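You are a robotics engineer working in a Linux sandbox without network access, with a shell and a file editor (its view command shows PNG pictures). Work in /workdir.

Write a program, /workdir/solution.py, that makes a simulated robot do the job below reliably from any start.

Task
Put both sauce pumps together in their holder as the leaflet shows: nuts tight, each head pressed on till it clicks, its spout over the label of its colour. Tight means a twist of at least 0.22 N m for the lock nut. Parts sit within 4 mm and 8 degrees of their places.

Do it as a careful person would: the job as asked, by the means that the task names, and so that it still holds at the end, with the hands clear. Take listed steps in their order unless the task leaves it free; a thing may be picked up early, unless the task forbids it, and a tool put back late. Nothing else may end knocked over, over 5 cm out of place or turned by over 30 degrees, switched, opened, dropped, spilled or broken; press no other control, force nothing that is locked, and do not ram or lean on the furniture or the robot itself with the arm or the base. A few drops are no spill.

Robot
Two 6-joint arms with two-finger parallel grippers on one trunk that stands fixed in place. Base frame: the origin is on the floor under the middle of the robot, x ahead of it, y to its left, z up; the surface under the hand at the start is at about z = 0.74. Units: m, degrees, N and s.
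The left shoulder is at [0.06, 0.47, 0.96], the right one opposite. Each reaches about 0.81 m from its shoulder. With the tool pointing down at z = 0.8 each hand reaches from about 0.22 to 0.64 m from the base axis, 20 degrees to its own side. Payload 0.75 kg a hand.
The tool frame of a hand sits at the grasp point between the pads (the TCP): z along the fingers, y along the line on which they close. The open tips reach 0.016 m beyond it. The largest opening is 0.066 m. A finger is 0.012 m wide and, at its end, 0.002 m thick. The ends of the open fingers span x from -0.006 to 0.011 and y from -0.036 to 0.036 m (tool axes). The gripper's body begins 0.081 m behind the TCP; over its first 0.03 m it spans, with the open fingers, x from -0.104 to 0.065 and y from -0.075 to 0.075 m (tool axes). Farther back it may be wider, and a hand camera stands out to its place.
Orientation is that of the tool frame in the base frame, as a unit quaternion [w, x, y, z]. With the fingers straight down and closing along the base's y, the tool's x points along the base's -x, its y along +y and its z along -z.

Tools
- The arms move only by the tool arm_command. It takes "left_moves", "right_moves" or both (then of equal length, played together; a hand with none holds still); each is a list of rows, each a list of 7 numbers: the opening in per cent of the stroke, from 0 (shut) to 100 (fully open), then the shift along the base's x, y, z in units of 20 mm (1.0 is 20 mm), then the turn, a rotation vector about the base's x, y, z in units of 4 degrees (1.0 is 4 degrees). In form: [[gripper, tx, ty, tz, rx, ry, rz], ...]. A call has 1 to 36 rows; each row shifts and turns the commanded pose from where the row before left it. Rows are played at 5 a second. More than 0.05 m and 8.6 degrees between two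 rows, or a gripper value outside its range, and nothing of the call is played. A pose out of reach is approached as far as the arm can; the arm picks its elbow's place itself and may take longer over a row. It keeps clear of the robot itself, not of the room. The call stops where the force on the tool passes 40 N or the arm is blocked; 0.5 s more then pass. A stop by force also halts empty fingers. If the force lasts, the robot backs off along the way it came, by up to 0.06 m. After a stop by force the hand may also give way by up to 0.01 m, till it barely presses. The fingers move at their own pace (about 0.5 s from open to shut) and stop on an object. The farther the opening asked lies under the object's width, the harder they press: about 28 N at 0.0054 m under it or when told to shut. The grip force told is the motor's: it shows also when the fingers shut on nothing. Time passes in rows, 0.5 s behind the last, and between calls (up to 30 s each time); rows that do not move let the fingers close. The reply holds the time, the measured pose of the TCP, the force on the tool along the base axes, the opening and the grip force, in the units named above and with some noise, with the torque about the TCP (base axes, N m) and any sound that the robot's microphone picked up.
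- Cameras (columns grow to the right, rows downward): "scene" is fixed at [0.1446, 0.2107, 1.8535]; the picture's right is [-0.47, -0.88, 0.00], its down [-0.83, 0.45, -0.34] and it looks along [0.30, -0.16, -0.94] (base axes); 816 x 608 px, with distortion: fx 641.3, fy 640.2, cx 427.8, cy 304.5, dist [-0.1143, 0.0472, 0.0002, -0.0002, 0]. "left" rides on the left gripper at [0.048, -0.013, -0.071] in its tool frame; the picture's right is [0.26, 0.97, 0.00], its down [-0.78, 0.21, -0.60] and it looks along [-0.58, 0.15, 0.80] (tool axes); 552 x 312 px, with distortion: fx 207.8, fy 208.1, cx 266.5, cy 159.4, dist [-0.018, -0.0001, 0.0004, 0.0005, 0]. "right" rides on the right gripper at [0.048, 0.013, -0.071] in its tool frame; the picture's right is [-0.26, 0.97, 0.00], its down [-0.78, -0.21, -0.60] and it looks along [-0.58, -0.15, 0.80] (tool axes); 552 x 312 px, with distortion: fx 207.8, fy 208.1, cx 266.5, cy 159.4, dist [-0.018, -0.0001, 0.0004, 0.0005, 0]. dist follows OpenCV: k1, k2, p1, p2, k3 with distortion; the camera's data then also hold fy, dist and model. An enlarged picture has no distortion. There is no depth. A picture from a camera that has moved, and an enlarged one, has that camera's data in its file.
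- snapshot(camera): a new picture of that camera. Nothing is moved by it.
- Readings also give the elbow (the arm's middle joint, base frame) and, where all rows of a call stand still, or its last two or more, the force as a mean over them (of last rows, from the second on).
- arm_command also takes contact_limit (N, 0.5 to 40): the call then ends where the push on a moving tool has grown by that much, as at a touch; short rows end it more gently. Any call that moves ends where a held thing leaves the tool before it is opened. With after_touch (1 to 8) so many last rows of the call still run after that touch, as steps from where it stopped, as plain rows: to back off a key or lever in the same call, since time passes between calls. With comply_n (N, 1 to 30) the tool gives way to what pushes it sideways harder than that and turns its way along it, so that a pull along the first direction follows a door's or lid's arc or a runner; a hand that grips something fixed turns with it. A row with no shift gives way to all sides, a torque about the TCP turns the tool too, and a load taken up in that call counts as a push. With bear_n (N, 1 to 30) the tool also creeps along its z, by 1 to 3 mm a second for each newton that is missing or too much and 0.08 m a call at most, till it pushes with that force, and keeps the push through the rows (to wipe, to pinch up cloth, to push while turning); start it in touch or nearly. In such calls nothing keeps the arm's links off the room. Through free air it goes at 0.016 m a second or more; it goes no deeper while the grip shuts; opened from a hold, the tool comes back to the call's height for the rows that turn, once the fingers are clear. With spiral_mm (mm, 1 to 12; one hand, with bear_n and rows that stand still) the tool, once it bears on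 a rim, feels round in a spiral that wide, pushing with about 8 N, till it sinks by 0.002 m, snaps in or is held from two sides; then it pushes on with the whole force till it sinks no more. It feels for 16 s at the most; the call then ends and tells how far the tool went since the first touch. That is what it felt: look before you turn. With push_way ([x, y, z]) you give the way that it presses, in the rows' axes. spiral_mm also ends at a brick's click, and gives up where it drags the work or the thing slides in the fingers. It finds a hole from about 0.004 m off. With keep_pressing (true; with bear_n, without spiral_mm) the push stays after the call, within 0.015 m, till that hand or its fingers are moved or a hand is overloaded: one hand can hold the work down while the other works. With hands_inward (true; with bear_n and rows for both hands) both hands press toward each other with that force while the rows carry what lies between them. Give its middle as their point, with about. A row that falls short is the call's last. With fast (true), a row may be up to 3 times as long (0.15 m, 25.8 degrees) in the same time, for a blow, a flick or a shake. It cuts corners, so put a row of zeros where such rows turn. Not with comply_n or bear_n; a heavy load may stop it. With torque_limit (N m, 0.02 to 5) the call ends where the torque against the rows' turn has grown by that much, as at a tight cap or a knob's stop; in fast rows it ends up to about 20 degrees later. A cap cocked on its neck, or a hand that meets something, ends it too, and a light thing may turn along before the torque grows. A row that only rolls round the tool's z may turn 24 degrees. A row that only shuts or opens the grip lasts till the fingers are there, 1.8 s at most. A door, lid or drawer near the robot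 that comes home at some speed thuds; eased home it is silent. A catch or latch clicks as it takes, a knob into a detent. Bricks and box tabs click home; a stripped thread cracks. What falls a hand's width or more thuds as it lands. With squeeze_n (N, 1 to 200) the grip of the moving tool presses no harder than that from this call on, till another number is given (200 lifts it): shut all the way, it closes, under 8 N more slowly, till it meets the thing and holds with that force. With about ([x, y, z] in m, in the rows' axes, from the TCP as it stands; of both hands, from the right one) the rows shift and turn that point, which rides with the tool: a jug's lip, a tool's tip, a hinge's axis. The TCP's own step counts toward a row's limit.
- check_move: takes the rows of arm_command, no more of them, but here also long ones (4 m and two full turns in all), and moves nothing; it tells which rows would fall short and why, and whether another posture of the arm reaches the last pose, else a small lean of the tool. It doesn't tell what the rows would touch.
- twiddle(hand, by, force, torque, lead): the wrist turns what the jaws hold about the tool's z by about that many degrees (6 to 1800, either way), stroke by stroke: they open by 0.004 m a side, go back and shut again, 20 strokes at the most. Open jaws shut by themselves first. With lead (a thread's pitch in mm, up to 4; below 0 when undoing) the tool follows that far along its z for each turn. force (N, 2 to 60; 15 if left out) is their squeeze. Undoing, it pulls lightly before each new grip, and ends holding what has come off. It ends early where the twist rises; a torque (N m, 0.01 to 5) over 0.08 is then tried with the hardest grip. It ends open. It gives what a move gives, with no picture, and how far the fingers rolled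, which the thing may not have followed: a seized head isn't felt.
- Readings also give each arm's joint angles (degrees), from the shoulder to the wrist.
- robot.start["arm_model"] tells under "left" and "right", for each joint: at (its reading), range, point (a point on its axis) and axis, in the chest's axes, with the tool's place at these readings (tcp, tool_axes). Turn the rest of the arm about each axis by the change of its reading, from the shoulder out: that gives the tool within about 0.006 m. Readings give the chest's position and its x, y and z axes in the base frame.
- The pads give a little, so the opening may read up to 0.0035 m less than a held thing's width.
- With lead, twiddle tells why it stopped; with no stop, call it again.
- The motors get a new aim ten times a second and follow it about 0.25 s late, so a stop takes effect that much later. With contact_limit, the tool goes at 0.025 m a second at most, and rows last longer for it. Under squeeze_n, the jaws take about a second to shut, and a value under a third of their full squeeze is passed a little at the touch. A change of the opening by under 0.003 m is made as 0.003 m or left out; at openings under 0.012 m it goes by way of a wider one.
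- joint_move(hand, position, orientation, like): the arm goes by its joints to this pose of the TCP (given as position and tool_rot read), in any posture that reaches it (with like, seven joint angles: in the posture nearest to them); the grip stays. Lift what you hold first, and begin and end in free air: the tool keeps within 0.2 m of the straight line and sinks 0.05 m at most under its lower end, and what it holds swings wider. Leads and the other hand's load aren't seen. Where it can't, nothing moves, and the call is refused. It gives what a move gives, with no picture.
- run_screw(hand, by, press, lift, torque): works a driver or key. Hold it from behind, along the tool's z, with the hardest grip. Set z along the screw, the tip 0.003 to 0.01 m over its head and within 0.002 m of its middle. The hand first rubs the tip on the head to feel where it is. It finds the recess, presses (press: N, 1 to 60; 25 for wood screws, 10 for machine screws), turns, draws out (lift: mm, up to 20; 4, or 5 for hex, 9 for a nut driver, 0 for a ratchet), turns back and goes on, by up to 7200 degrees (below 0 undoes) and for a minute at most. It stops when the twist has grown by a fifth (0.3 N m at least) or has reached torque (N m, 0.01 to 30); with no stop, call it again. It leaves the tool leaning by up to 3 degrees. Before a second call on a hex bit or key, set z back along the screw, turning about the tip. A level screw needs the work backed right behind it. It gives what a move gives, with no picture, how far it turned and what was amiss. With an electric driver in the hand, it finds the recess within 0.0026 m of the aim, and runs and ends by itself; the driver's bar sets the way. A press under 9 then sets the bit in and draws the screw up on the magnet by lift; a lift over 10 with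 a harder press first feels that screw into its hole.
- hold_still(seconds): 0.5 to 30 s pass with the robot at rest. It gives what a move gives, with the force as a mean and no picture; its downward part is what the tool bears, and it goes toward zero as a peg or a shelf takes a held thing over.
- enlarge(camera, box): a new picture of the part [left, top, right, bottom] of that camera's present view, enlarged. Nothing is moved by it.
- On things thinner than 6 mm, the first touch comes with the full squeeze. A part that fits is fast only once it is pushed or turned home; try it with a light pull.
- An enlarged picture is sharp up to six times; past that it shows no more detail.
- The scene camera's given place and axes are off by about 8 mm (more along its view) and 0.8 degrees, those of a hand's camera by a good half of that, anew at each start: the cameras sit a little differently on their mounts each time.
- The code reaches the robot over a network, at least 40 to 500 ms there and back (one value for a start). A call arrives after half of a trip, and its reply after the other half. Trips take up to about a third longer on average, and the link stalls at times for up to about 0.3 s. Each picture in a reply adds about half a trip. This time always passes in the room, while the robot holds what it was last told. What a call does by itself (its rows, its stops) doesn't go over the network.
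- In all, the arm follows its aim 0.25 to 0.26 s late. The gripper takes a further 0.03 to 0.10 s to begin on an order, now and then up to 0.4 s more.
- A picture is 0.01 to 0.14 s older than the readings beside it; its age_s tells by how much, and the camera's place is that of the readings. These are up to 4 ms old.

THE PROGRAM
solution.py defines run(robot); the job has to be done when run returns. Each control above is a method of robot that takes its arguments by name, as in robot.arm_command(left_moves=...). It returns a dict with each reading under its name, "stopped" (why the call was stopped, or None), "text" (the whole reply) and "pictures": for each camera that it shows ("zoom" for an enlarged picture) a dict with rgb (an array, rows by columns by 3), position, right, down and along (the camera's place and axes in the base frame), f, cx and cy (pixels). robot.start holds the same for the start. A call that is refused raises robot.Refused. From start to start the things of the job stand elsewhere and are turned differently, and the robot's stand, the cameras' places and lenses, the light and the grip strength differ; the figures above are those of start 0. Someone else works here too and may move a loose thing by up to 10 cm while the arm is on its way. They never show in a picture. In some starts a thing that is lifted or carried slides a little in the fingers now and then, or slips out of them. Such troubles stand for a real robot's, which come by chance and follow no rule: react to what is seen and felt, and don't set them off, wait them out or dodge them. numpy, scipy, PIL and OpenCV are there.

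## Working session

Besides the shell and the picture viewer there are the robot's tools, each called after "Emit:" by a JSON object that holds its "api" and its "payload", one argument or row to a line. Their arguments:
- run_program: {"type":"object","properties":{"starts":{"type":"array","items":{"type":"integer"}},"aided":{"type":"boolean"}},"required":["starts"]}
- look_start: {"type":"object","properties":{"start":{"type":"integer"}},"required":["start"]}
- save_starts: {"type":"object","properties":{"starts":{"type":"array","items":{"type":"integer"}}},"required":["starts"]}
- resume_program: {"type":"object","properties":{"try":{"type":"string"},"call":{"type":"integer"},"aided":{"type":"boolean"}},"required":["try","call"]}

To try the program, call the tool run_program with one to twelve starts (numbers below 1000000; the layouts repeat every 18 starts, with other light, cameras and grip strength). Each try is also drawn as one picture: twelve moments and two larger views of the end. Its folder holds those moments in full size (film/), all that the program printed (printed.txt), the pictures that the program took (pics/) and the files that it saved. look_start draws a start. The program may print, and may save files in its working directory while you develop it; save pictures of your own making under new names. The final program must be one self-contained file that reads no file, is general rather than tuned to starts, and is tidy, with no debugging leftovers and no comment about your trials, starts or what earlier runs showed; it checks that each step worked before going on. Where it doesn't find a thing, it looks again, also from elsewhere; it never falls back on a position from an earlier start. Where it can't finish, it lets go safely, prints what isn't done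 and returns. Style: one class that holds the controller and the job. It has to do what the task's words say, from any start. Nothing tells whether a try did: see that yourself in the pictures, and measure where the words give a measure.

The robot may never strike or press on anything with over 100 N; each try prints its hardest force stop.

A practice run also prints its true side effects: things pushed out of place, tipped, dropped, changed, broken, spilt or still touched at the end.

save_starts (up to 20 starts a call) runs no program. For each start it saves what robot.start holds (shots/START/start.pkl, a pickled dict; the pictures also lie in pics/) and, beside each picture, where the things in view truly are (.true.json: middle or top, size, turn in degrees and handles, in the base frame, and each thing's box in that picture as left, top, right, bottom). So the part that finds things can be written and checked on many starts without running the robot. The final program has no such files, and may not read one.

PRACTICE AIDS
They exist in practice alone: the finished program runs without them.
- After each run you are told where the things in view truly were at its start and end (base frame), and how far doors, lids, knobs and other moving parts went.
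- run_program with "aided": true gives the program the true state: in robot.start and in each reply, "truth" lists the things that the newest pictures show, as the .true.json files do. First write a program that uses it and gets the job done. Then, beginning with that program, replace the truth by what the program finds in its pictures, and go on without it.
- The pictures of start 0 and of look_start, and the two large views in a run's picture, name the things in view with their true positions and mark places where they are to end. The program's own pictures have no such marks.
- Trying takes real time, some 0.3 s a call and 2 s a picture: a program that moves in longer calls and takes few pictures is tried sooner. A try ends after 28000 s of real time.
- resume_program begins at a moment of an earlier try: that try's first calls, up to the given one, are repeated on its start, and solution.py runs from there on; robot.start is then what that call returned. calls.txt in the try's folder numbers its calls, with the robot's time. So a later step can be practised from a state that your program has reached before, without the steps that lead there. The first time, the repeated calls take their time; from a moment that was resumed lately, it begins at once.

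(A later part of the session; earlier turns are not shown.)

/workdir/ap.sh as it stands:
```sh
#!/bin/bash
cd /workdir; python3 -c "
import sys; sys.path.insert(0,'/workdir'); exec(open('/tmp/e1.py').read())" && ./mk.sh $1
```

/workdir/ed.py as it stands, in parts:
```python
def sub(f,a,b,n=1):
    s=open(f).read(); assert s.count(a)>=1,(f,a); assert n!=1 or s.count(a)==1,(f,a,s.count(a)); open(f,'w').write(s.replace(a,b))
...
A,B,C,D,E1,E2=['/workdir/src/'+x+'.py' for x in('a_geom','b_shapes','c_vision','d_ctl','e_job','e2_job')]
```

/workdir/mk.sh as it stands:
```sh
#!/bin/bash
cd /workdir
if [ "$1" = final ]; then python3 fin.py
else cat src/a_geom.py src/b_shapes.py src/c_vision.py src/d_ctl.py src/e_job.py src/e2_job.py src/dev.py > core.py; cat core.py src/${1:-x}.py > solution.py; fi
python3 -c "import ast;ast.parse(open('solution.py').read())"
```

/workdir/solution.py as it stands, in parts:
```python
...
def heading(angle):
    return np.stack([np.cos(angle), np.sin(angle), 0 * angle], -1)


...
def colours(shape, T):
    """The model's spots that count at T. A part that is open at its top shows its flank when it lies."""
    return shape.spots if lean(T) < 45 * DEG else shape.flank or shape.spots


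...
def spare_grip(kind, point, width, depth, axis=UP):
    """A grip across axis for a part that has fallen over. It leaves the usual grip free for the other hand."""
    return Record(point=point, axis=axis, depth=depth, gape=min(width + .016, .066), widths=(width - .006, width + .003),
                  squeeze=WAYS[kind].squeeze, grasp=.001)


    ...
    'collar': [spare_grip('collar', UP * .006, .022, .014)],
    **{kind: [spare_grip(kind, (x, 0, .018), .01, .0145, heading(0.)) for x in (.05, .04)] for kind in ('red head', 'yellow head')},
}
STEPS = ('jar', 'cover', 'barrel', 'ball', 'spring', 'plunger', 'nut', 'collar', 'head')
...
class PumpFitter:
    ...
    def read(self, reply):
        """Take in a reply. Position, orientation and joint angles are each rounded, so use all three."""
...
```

```bash
cd /workdir; sed -n 150,191p src/e_job.py; sed -n 128,165p src/e2_job.py; grep -n "def take" -A48 src/e2_job.py; sed -n 238,252p src/a_geom.py src/b_shapes.py | head -0; grep -n "def model" -A16 src/b_shapes.py; grep -n "def tinted" -A12 src/c_vision.py
```

```text
        for yaw, other in product((0, np.pi), rests(part.kind)):
            self.recall(before)
            self.suppose(part, T @ inv(rest) @ pose(yaw=yaw) @ other, NUDGE if other is UPRIGHT else FALLEN)
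            if part.kind == 'spring':
                self.find_coils(views[0], part)
            supports = self.study(views, part)
            log('  examine', supports, part.T[:3, 3] * 1000, round(lean(part.T) / DEG), truth_of(self, part))
            colour = tinted([self.place_view(view) for view in distant], colours(part.shape, part.T), part.T)[0]
            log('      colour %.2f' % colour)
            if supports.sum() > 2 * CONFIRMED:
                options.append((-supports.mean() - .3 * colour - .03 * (other is UPRIGHT), self.remember()))
        self.recall(best(options) if options else before)
        for view in views:  # log
            save(self, self.place_view(view), view is views[0])
        part.lost = not options

    def find_again(self, part, attempt):
        """Look for a lost part, standing or fallen over, first round its last place. Tells whether it was found."""
        last = part.T
        plans = (([self.nearer_arm(last[:3, 3])], area_round(last)), (self.arms, WORKTOP))
        for round_, (arms, area) in enumerate(plans, attempt):
            views = self.survey(arms, SURVEY_SHIFTS[round_ % 3])
            options = [(cost, T, rest) for rest in rests(part.kind)
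                       for cost, (T, _) in self.sightings(part, self.guess(part.kind, views, area, rest), views, rest)]
            for _, T, rest in sorted(options, key=lambda option: option[0])[:4]:
                self.examine(part, T, rest, views)
                if not part.lost:
                    return True
        part.T = last
        return False

    def check_holder(self, arm):
        """Have the arm see that the holder is where it is thought to be, or else find it again."""
        self.park(self.other(arm))
        self.watch(arm, self.holder.T[:3, 3] + UP * .1, self.radial(arm, self.holder.T[:3, 3]) + np.pi / 2)
        if self.look(arm, [self.holder], slack=(.008, .0005, .1 * DEG, 4 * DEG))[0] > .8:
            return
        for shift in SURVEY_SHIFTS:
            self.find_holder(self.survey([arm], shift), WORKTOP if shift else area_round(self.holder.T))
            if not self.holder.lost:
                return
        raise RuntimeError('the holder was not found again')
            for swerve, tilt in product(np.arange(-45, 46, 15) * DEG, np.arange(20, 61, 10) * DEG):
                G = aimed(point - .008 * way, bearing(way) + swerve, tilt, .0183) @ pose(-PAD)
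                hand = apply(G, hand_points(0.))
                if clearance(hand, self.bodies()) > .002 and clearance(hand, others) > .012:
                    cost = 100 * self.misplaced(end) + swerve ** 2 + tilt
                    options += [(cost + self.effort(arm, G, length * way, share * friction), (arm, G, point, length * way))
                                for arm in self.arms]
        if best(options):  # log
            arm, G, point, shift = best(options)  # log
            log('  touch', arm.name, shift * 1000, apply(inv(T), point) * 1000, round(facing(G) / DEG), round(180 - lean(G) / DEG), min(o[0] for o in options), self.effort(arm, G, shift, friction * self.pushed(point, shift)[1]))
        return best(options)

    def push_holder_back(self):
        """Push the holder with shut fingers till it stands near where it stood."""
        holder, friction = self.holder, PUSHING_FORCE
        for _ in range(7):
            log('push back', self.way_home(holder.T)[0] * 1000, self.way_home(holder.T)[1] / DEG)
            plan = self.misplaced(holder.T) > .043 and self.plan_push(friction)
            if not plan:
                return
            (arm, G, point, shift), planned = plan, holder.T
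            way = unit(shift)
            self.check_holder(arm)
            G = pose(-.008 * way) @ holder.T @ inv(planned) @ G
            arm.opening = 0
            self.travel(arm, raised(G, .07))
            self.glide(arm, G, pace=.012)
            if self.stop:
                raise RuntimeError(f'the {arm.name} hand met something beside the holder')
            made = max(self.shove(arm, shift + .016 * way) @ way - .014, .001)
            friction *= 1.15 if made < norm(shift) / 2 else 1
            self.glide(arm, raised(pose(-.02 * way) @ self.tool(arm), .02))
            self.set_grip(arm, .066)
            expected = self.pushed(point, made * way)[0]  # log
            self.holder_moved(arm, self.pushed(point, made * way)[0])
            log('pushed', made, gap(holder.T, expected) * S, truth_of(self, holder))

    # ------------------------------------------------------------ taking a part
285:    def take(self, kind, pump, attempt):
286-        """Pick up a part of that kind: if may be one that stands upright, and with the usual hand."""
287-        usual, parts = self.arm_for(kind), [part for part in self.parts[kind] if part.home is None]
288-        parts = [part for part in parts if not part.lost or self.find_again(part, attempt)]
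289-        if not parts:
290-            raise LookupError(f'the {kind} was not found again')
291-        standing = [part for part in parts if lean(part.T) < 30 * DEG]
292-        standing = [part for part in standing if self.over_seat(part, pump)] or standing
293-        for arm in (usual, self.other(usual)):
294-            choice = self.choose_hold(arm, standing, pump, attempt)
295-            if choice:
296-                if norm(gap(self.tool(self.other(arm)), self.holder.T)[:2]) < .17:
297-                    self.park(self.other(arm))
298-                return self.pick(arm, *choice, WAYS[kind], pump)
299-        for _, arm, part, hold, grip in sorted(self.spare_holds(parts, attempt), key=lambda option: option[0])[:40]:
300-            if self.plan_meeting(arm, kind, hold, grip, pump, 0):
301-                log('  spare hold', arm.name, _, grip.point, round(180 - lean(part.T @ hold) / DEG))
302-                return self.pick(arm, part, hold, grip, pump)
303-        raise RuntimeError(f'the {kind} is out of reach')
304-
305-    # ------------------------------------------------------------ righting a part that has fallen over
306-
307-    def spare_holds(self, parts, attempt):
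308-        """Ways to take one of the parts from above by a spare grip: cost, arm, part, hold and grip."""
309-        chance, bodies = np.random.default_rng(attempt), self.bodies()
310-        turns = list(product(np.arange(0, 360, 20) * DEG, np.array([-15, 0, 15, 30, 40]) * DEG, np.array([-20, 0, 20]) * DEG))
311-        for part in parts:
312-            for rank, grip in enumerate(SPARE_GRIPS.get(part.kind, ())):
313-                point, axis = apply(part.T, grip.point), part.T[:3, :3] @ grip.axis
314-                for yaw, tilt, roll in turns:
315-                    G = aimed(point, bearing(axis) + yaw, tilt, grip.depth) @ pose(-PAD)
316-                    G = about(point, np.r_[0, 0, 0, roll * heading(bearing(axis) + yaw)]) @ G
317-                    hand = apply(G, hand_points(grip.gape))
318-                    near = min(clearance(hand + UP * up, bodies) for up in (0, .03)) if abs(G[:3, 1] @ axis) < .1 else 0
319-                    if near > .002 and (hand[:, 2] - .1 * norm(hand - point)).min() > TABLE - .001:
320-                        cramped = (max(.007 - near, 0) / .003) ** 2 + (max(.005 - clearance(hand, self.stands), 0) / .002) ** 2
321-                        for arm in self.arms:
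322-                            cost = max(self.strain(arm, G), self.strain(arm, raised(G, .04))) + cramped
323-                            if cost < 20:
324-                                cost += 3 * abs(roll) + .3 * rank + min(attempt, 3) * .5 * chance.random()
325-                                yield cost, arm, part, inv(part.T) @ G, grip
326-
327-    def ready_pose(self, arm):
328-        """A pose high over everything, from which the hand can turn any way."""
329-        return aimed((.33, .27 * arm.side, 1.12), -35 * DEG * arm.side, 20 * DEG)
330-
331-    def posture(self, arm, G):
332-        """The joint angles for the tool pose G, after a cost that grows toward their limits."""
333-        q = self.joints_for(arm, G, self.joints_for(arm, self.ready_pose(arm), arm.rest))
--
368:    def take_over(self, taker, part, hold):
369-        """Come at the part in the other hand along the fingers, and shut them on it."""
370-        def goal(back):
371-            return backed(self.where(part) @ hold, back)
372-        self.reorient(taker, goal(.1))
373-        for back, slack in ((.045, FALLEN), (.02, SLIDE)):
374-            self.glide(taker, goal(back), pace=.02)
375-            self.loosen(part, np.array(slack) / 2)
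376-            if self.stop or not self.look(taker, [part], slack=slack)[0]:
377-                raise RuntimeError(f'the {part.kind} could not be seen in the other hand')
378-        self.glide(taker, goal(0), pace=.012)
379-        self.shut_on(taker, part, WAYS[part.kind], goal)
380-
381-    def hand_over(self, giver, pump, attempt):
382-        """Pass the part to the other hand, which takes it by the usual grip."""
383-        taker, part = self.other(giver), giver.load
384-        plan = self.plan_meeting(giver, part.kind, inv(part.T), giver.grip, pump, attempt)
385-        if not plan:
386-            raise RuntimeError(f'the {part.kind} could not be handed over')
387-        (T, hold), taker.opening = plan, WAYS[part.kind].gape
388-        for arm in (taker, giver):
389-            self.travel(arm, self.ready_pose(arm))
390-        empty, gape = taker, taker.opening
391-        try:
392-            self.reorient(giver, T @ inv(part.T))
393-            self.look(giver, [part])
394-            self.take_over(taker, part, hold)
395-            empty, gape, giver.load, taker.taken_at = giver, giver.grip.gape, None, None
396-        finally:
397-            self.set_grip(empty, gape)
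398-            if norm(gap(self.tool(empty), self.ready_pose(empty))[:3]) > .02:
399-                self.glide(empty, backed(self.tool(empty), .02), backed(self.tool(empty), .1), pace=.02)
400-            for arm in (empty, self.other(empty)):
401-                self.reorient(arm, self.ready_pose(arm))
402-        self.look(taker, [part])
403-
404-    def spare_place(self, arm):
405-        """A tool pose that stands the held part on a free place at the arm's own side."""
406-        options = []
407-        for x, y, yaw in product((.35, .42, .49), (.22, .3, .38), np.arange(0, 360, 30) * DEG):
408-            G = pose((x, y * arm.side, TRAY), yaw=yaw) @ inv(arm.load.T)
409-            options.append((self.strain(arm, G) - 300 * self.room(arm, G), G))
410-        return best(options)
411-
412-    # ------------------------------------------------------------ setting it in
413-
414-    def member(self, name, pump):
415-        return self.holder if name == 'holder' else pump.parts[name]
416-
--
523:    def take_back(self, part, pump, lost):
524-        """Note that the part is not in its place after all."""
525-        del pump.parts[part.kind]
526-        self.suppose(part, self.where(part), (.002, .001, 1 * DEG, 2 * DEG))
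527-        part.home, part.lost = None, lost
528-
529-    def let_go(self, arm, part, pump):
530-        """Open the fingers, draw back and see that the part has come to rest in its place."""
531-        T, helper = self.where(part), self.other(arm)
532-        arm.load = None
533-        self.set_grip(arm, WAYS[part.kind].gape)
534-        self.suppose(part, T, STILL)
535-        self.rise(arm, .045)
536-        if part.kind == 'spring':
537-            part.shape = spring_model(part.phase)
538-        if part.kind in ('ball', 'spring') and all(self.look_at_joint(eye, part, pump, STILL)[1] for eye in (helper, arm)):
539-            raise RuntimeError(f'the {part.kind} did not drop into the barrel')
540-        self.put_in_place(part, pump, T)
541-        if part.kind not in ('ball', 'spring') and 'head' not in part.kind:
542-            self.jostle(pump)
543-            seen = any([self.look_at_joint(eye, part, pump, STUCK)[1] for eye in (helper, arm)])
544-            if not seen:
545-                self.watch(helper, T[:3, 3], facing(self.tool(arm)) + 40 * DEG)
546-                seen = self.look_at_joint(helper, part, pump, STUCK)[1]
547-            miss = gap(part.T, part.home)
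548-            log('  seated', seen, miss * S)
549-            if not seen or norm(miss[:2]) > .005 or abs(miss[2]) > .0035 or norm(miss[3:5]) > 4 * DEG:
550-                self.take_back(part, pump, not seen)
551-                raise RuntimeError(f'the {part.kind} did not come to rest in its place')
552-
553-    def back_off(self, arm):
554-        """Open the empty hand and take it up and clear."""
555-        self.set_grip(arm, max(arm.opening, min(arm.width + .02, .066)))
556-        if self.tool(arm)[2, 3] < 1.02:
557-            self.rise(arm, .04)
558-
559-    def carrier(self):
560-        """The arm that holds a part, if any does."""
561-        return next((arm for arm in self.arms if arm.load is not None), None)
562-
563-    def fit_part(self, kind, pump):
564-        """Take a part of that kind and set it in, trying again after whatever goes wrong."""
565-        for attempt in range(10):
566-            try:
567-                if attempt and self.carrier():
568-                    self.lift_clear(self.carrier(), pump)
569-                elif attempt:
570-                    for arm in self.arms:
571-                        self.back_off(arm)
49:def model(pieces, period=0., big=False, sunk=0., rough=.00015, plain=1., wiry=False, flank=()):
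50-    """The part looks the same after a turn of period; one without a period is round.
51-
52-    A stand on the tray may hide it up to the height sunk. Its edges are true to about rough,
53-    and the share plain of them can be made out. Of a wiry part only the outline counts."""
54-    def of(*kinds):
55-        return [data for kind, data in pieces if kind in kinds]
56-    wires = np.concatenate([np.zeros((0, 7)), *of('wire')])
57-    return Record(wires=wires, extent=norm(wires[:, :3]).max(initial=.016), solids=of('solid'), balls=of('ball'),
58-                  bulk=of('solid', 'bulk'), period=period, big=big, sunk=sunk, rough=rough, plain=plain, wiry=wiry,
59-                  flank=flank,
60-                  spots=[piece for piece in pieces if piece[0] not in ('wire', 'solid', 'ball', 'bulk')])
61-
62-
63-def holder_model():
64-    pieces = frame(.122, -.0615, .0615, .095) + frame(.122, -.1155, -.0615, .012)
65-    pieces += frame(.122, -.1155, .0615, 0, spacing=.012) + block(-.122, .122, -.1155, .0615, 0, .012)
218:def tinted(views, patches, T, shifts=np.zeros((1, 3)), unseen=0.):
219-    """For each shift of the model, the share of its spots that have their colour in the views."""
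220-    good, count = np.zeros(len(shifts)) + 1e-9, 0
221-    for view in views:
222-        for colour, points in patches:
223-            uv = project(view, apply(T, points) + shifts[:, None])
224-            seen = shows(view, uv)
225-            good, count = good + (colour_map(view, colour)[pixels(view, uv)] * seen).sum(1) / 255, count + seen.sum(1)
226-    return (good + unseen) / (count + 1) if patches else good + 1
227-
228-
229-def matched(views, shape, T, shifts=np.zeros((1, 3)), others=(), blur=2., unseen=0.):
230-    """For each shift of the model, the share of its edges that the views bear out."""
```

```bash
cd /workdir; for d in runs/036_* runs/035_* runs/046_*; do echo $d $(stat -c %y $d/solution.py | cut -c6-19) $(stat -c %y $d/printed.txt | cut -c6-19) $(tail -1 $d/calls.txt); done; ls runs | cut -c1-3 | uniq -c | tail -20
```

```text
runs/036_start7201 12-31 13:22:00 12-31 14:28:37 787 1781.3 s arm_command
runs/036_start7203 12-31 13:22:28 12-31 14:27:57 782 1950.0 s arm_command
runs/036_start7210 12-31 13:22:26 12-31 14:27:25 792 1771.2 s arm_command
runs/036_start7211 12-31 13:22:01 12-31 14:46:07 866 2150.0 s arm_command
runs/036_start7212 12-31 13:22:50 12-31 14:23:55 748 1661.7 s arm_command
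runs/036_start7216 12-31 13:22:51 12-31 14:25:36 761 1796.6 s arm_command
runs/036_start9002 12-31 13:22:47 12-31 14:18:30 696 1529.9 s arm_command
runs/036_start9005 12-31 13:22:04 12-31 14:11:39 727 1630.1 s arm_command
runs/036_start9007 12-31 13:22:03 12-31 14:29:31 767 1927.4 s arm_command
runs/036_start9009 12-31 13:22:46 12-31 14:21:41 742 1689.5 s arm_command
runs/036_start9014 12-31 13:22:29 12-31 14:23:04 757 1714.5 s arm_command
runs/036_start9015 12-31 13:22:30 12-31 14:33:47 827 2026.4 s arm_command
runs/035_start360 12-31 10:23:30 12-31 11:22:46 752 1832.0 s arm_command
runs/035_start362 12-31 10:23:14 12-31 11:24:00 744 1823.0 s arm_command
runs/035_start364 12-31 10:23:14 12-31 11:24:52 756 1826.6 s arm_command
runs/035_start365 12-31 10:23:12 12-31 11:20:31 712 1770.8 s arm_command
runs/035_start366 12-31 10:23:32 12-31 11:19:40 737 1718.9 s arm_command
runs/035_start367 12-31 10:23:51 12-31 11:35:07 857 2121.1 s arm_command
runs/035_start368 12-31 10:23:47 12-31 11:27:15 803 1893.0 s arm_command
runs/035_start369 12-31 10:23:31 12-31 11:20:07 737 1822.7 s arm_command
runs/035_start373 12-31 10:23:15 12-31 11:19:12 741 1777.5 s arm_command
runs/035_start374 12-31 10:23:49 12-31 11:20:22 731 1745.0 s arm_command
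runs/035_start375 12-31 10:23:28 12-31 11:26:17 842 1943.7 s arm_command
runs/035_start377 12-31 10:23:52 12-31 11:26:35 798 1795.7 s arm_command
runs/046_start603 01-01 02:37:41 01-01 02:53:23 227 568.5 s arm_command
runs/046_start605 01-01 02:37:26 01-01 02:53:44 238 612.7 s arm_command
runs/046_start606 01-01 02:37:54 01-01 02:53:30 239 580.8 s arm_command
runs/046_start608 01-01 02:37:54 01-01 03:06:51 253 651.9 s arm_command
runs/046_start610 01-01 02:37:27 01-01 02:52:14 224 567.6 s arm_command
runs/046_start611 01-01 02:37:41 01-01 03:10:32 361 897.4 s arm_command
runs/046_start612 01-01 02:37:42 01-01 03:27:10 509 1242.0 s arm_command
runs/046_start613 01-01 02:37:41 01-01 03:15:49 351 822.7 s arm_command
runs/046_start614 01-01 02:37:27 01-01 02:50:20 242 628.6 s arm_command
runs/046_start615 01-01 02:37:27 01-01 03:07:37 272 683.1 s arm_command
      1 026
      8 027
      5 028
     12 029
      1 030
      7 031
      5 032
      4 033
      5 034
     12 035
     12 036
      6 038
     12 039
     12 040
      1 041
      1 042
     12 043
      2 044
     10 045
     10 046
```

```bash
cd /workdir; cat > /tmp/e1.py <<'EOF'
from ed import *
sub(B, "    **{kind: [spare_grip(kind, (x, 0, .018), .01, .0145, heading(0.)) for x in (.05, .04)] for kind in ('red head', 'yellow head')},",
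 "    **{kind: [spare_grip(kind, (x, 0, .018), .01, .0145, heading(0.)) for x in (.05, .04)]\n       for kind in ('red head', 'yellow head')},") if "**{kind: [spare_grip(kind, (x, 0, .018)" in open(B).read() else None
EOF
grep -n "for x in (.05, .04)" src/*.py; cat ed.py; grep -n "def examine" -A10 src/e_job.py; grep -n "#" solution.py | grep -v "# ----" | head -60; sed -n 1,30p solution.py
```

```text
src/d_ctl.py:46:    **{kind: [spare_grip(kind, (x, 0, .018), .01, .0145, heading(0.)) for x in (.05, .04)] for kind in ('red head', 'yellow head')},
def sub(f,a,b,n=1):
    s=open(f).read(); assert s.count(a)>=1,(f,a); assert n!=1 or s.count(a)==1,(f,a,s.count(a)); open(f,'w').write(s.replace(a,b))
def cut(f,a,b,new):
    s=open(f).read(); i=s.index(a); j=s.index(b,i+1) if b else len(s); open(f,'w').write(s[:i]+new+s[j:])
A,B,C,D,E1,E2=['/workdir/src/'+x+'.py' for x in('a_geom','b_shapes','c_vision','d_ctl','e_job','e2_job')]
140:    def examine(self, part, T, rest, distant):
141-        """See from two sides and near by whether the part is at T, and whether it rests that way or another."""
142-        self.suppose(part, T, FALLEN)
143-        points, views = self.points_of(part), []
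144-        middle = (points.min(0) + points.max(0)) / 2
145-        arm = self.nearer_arm(middle)
146-        for aside in (55 * DEG, -55 * DEG):
147-            self.watch(arm, middle, self.radial(arm, middle) + aside, (45, 55, 65), .18 + part.shape.extent)
148-            views.append(self.photograph(arm, widened(points, .02)))
149-        before, options = self.remember(), []
150-        for yaw, other in product((0, np.pi), rests(part.kind)):
191:# A model is a list of pieces. Wires give edges: a sharp edge has no radius, a round rod shows two
192:# outlines. Solids hide what is behind them, bulk is only in the way. Spots have a known colour.
457:# A view holds an undistorted picture, its lens, its camera's pose T and the pixels behind fingers.
759:# How far a thing may unexpectedly have moved: across, up, in tilt and in spin.
"""Put two sauce pumps together in their holder.

The hand cameras fit edge models of the parts. One Kalman filter holds the parts' poses together
with what is wrong in the arms' readings and in the cameras' mounts. The left hand sets in jars
and covers, the right hand everything else; a part that has fallen over goes from hand to hand.
Lengths are in metres and angles in radians.
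"""
from functools import lru_cache
from itertools import groupby, product
from types import SimpleNamespace as Record

import cv2
import numpy as np
from scipy.linalg import block_diag
from scipy.spatial.distance import cdist
from scipy.spatial.transform import Rotation

DEG = np.pi / 180
UP, UPRIGHT = np.array([0., 0., 1.]), np.eye(4)
JOINTS = [0, 1, 3, 4, 5, 6]
STIFFNESS, DROOP = np.array([43, 265, 255, 10.4, 37, 10.4]), .57
TABLE, TRAY = .74, .745
SEEN, CONFIRMED = .6, .7


# ---------------------------------------------------------------- geometry

def turn(vector):
    return Rotation.from_rotvec(vector).as_matrix()
```

```bash
cd /workdir; cat > /tmp/e1.py <<'EOF'
from ed import *
sub(D, "for x in (.05, .04)] for kind in ('red head', 'yellow head')},", "for x in (.05, .04)]\n       for kind in ('red head', 'yellow head')},")
sub(E2, "Pick up a part of that kind: if may be one that stands upright, and with the usual hand.", "Pick up a part of that kind, by choice one that stands upright and with the usual hand.")
sub(E1, '''whether it rests that way or another."""''', '''whether it rests that way or another.\n\n        The distant views, in which it was found, bear out its colours."""''')
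sub(B, '''Of a wiry part only the outline counts."""''', '''Of a wiry part only the outline counts.\n    The spots of its flank take the place of the others when it lies."""''')
sub(B, "wiry=wiry,\n                  flank=flank,\n                  spots=", "wiry=wiry,\n                  flank=flank, spots=")
sub(C, '''the share of its spots that have their colour in the views."""''', '''the share of its spots that have their colour in the views (unseen, if none shows)."""''')
EOF
./ap.sh final && python3 lint.py && python3 - <<'EOF'
import ast, builtins, symtable
src=open('/workdir/solution.py').read()
import importlib.util
sp=importlib.util.spec_from_file_location('s','/workdir/solution.py'); m=importlib.util.module_from_spec(sp); sp.loader.exec_module(m)
bad=set()
def walk(t):
    for s in t.get_symbols():
        if s.is_global() and s.is_referenced() and not hasattr(m,s.get_name()) and not hasattr(builtins,s.get_name()): bad.add((t.get_name(),s.get_name()))
    for c in t.get_children(): walk(c)
walk(symtable.symtable(src,'s','exec')); print('undefined',bad)
tree=ast.parse(src); cls=[n for n in tree.body if isinstance(n,ast.ClassDef)]; print([c.name for c in cls])
stored={n.attr for n in ast.walk(tree) if isinstance(n,ast.Attribute) and isinstance(n.ctx,ast.Store)}
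print('self attrs undefined',{n.attr for n in ast.walk(tree) if isinstance(n,ast.Attribute) and isinstance(n.value,ast.Name) and n.value.id=='self' and n.attr not in stored and not hasattr(m.PumpFitter,n.attr)})
EOF
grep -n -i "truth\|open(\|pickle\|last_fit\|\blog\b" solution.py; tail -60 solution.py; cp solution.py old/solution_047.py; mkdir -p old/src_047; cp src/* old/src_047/
```

```text
unused globals []
class PumpFitter unused methods []
unread attrs []
long [] lines 2156
undefined {('top', 'height'), ('top', 'z'), ('top', 'kind'), ('top', 'y'), ('top', 'x'), ('top', 'radius'), ('top', 'dx')}
['PumpFitter']
self attrs undefined set()
                    self.back_off(arm)
                self.check_holder(self.arms[tries_left % 2])

    def check_spout(self, pump):
        point = self.where(pump.parts[pump.colour + ' head'])[:3, 3]
        arm = self.nearer_arm(point)
        self.park(self.other(arm))
        self.watch(arm, point, bearing(self.holder.T[:, 0]), (45, 55), .18)
        self.look(arm, [self.holder])
        self.aim_spout(pump, arm)

    def assemble(self):
        self.find_all()
        self.repeat(self.draw_holder_near)
        for step in STEPS:
            shoulder = self.arm_for(step).points[1]
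            for pump in sorted(self.pumps, key=lambda pump: -norm(apply(self.holder.T, (pump.x, 0, 0)) - shoulder)):
                self.fit_part(pump.colour + ' head' if step == 'head' else step, pump)
                if step == 'nut':
                    self.repeat(self.tighten, pump)
                if step == 'head':
                    self.repeat(self.check_spout, pump)
                self.done.append((step, pump.colour))
        self.repeat(self.push_holder_back)
        for pump in self.pumps:
            self.repeat(self.check_spout, pump)
        if norm(self.way_home(self.holder.T)[0]) > .05:
            raise RuntimeError('the holder could not be pushed back to its place')

    def clear_hands(self):
        """Put down what is held, if may be where it was taken, and move both hands away."""
        for arm in self.arms:
            try:
                part = arm.load
                if part is not None:
                    G = self.spare_place(arm) if arm.taken_at is None else arm.taken_at
                    self.rise(arm, .06)
                    self.travel(arm, raised(G, .04))
                    self.approach(arm, G, .03, trust=0)
                    arm.load = None
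                    self.suppose(part, self.where(part), NUDGE)
                self.back_off(arm)
                self.park(arm)
            except (RuntimeError, self.robot.Refused) as error:
                print(f'The {arm.name} hand could not be cleared: {error}.')

    def work(self):
        try:
            self.assemble()
            print('Both pumps are put together.')
        except Exception as error:
            left = [f'{step} of the {colour} pump' for step in STEPS for colour in ('red', 'yellow')
                    if (step, colour) not in self.done]
            print(f'Stopped because {error}. Not done: {", ".join(left) or "the last checks"}.')
        finally:
            self.clear_hands()


def run(robot):
    PumpFitter(robot).work()
```

```bash
cd /workdir; grep -n "if may be" src/*.py; cat > /tmp/e1.py <<'EOF'
from ed import *
sub(E2, "Put down what is held, if may be where it was taken, and move both hands away.", "Put down what is held, by choice where it was taken, and move both hands away.")
EOF
./ap.sh final && python3 lint.py && python3 -c "import solution; print('ok')" && cp solution.py old/solution_047.py && cp src/* old/src_047/; rm -rf runs/046_*/o runs/045_*/o
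```

```text
src/e2_job.py:74:        """Take the holder by a wall and pull it by shift, if may be not with the tired arm. Gives the arm used."""
src/e2_job.py:761:        """Put down what is held, if may be where it was taken, and move both hands away."""
unused globals []
class PumpFitter unused methods []
unread attrs []
long [] lines 2156
ok
```

```bash
cd /workdir; cat > /tmp/e1.py <<'EOF'
from ed import *
sub(E2, "pull it by shift, if may be not with the tired arm.", "pull it by shift, by choice not with the tired arm.")
EOF
./ap.sh final && python3 lint.py && python3 -c "import solution; print('ok')" && cp solution.py old/solution_047.py && cp src/* old/src_047/; md5sum solution.py
```

```text
unused globals []
class PumpFitter unused methods []
unread attrs []
long [] lines 2156
ok
70dcc101a3e85260b9b62a9e8a3647db  solution.py
```

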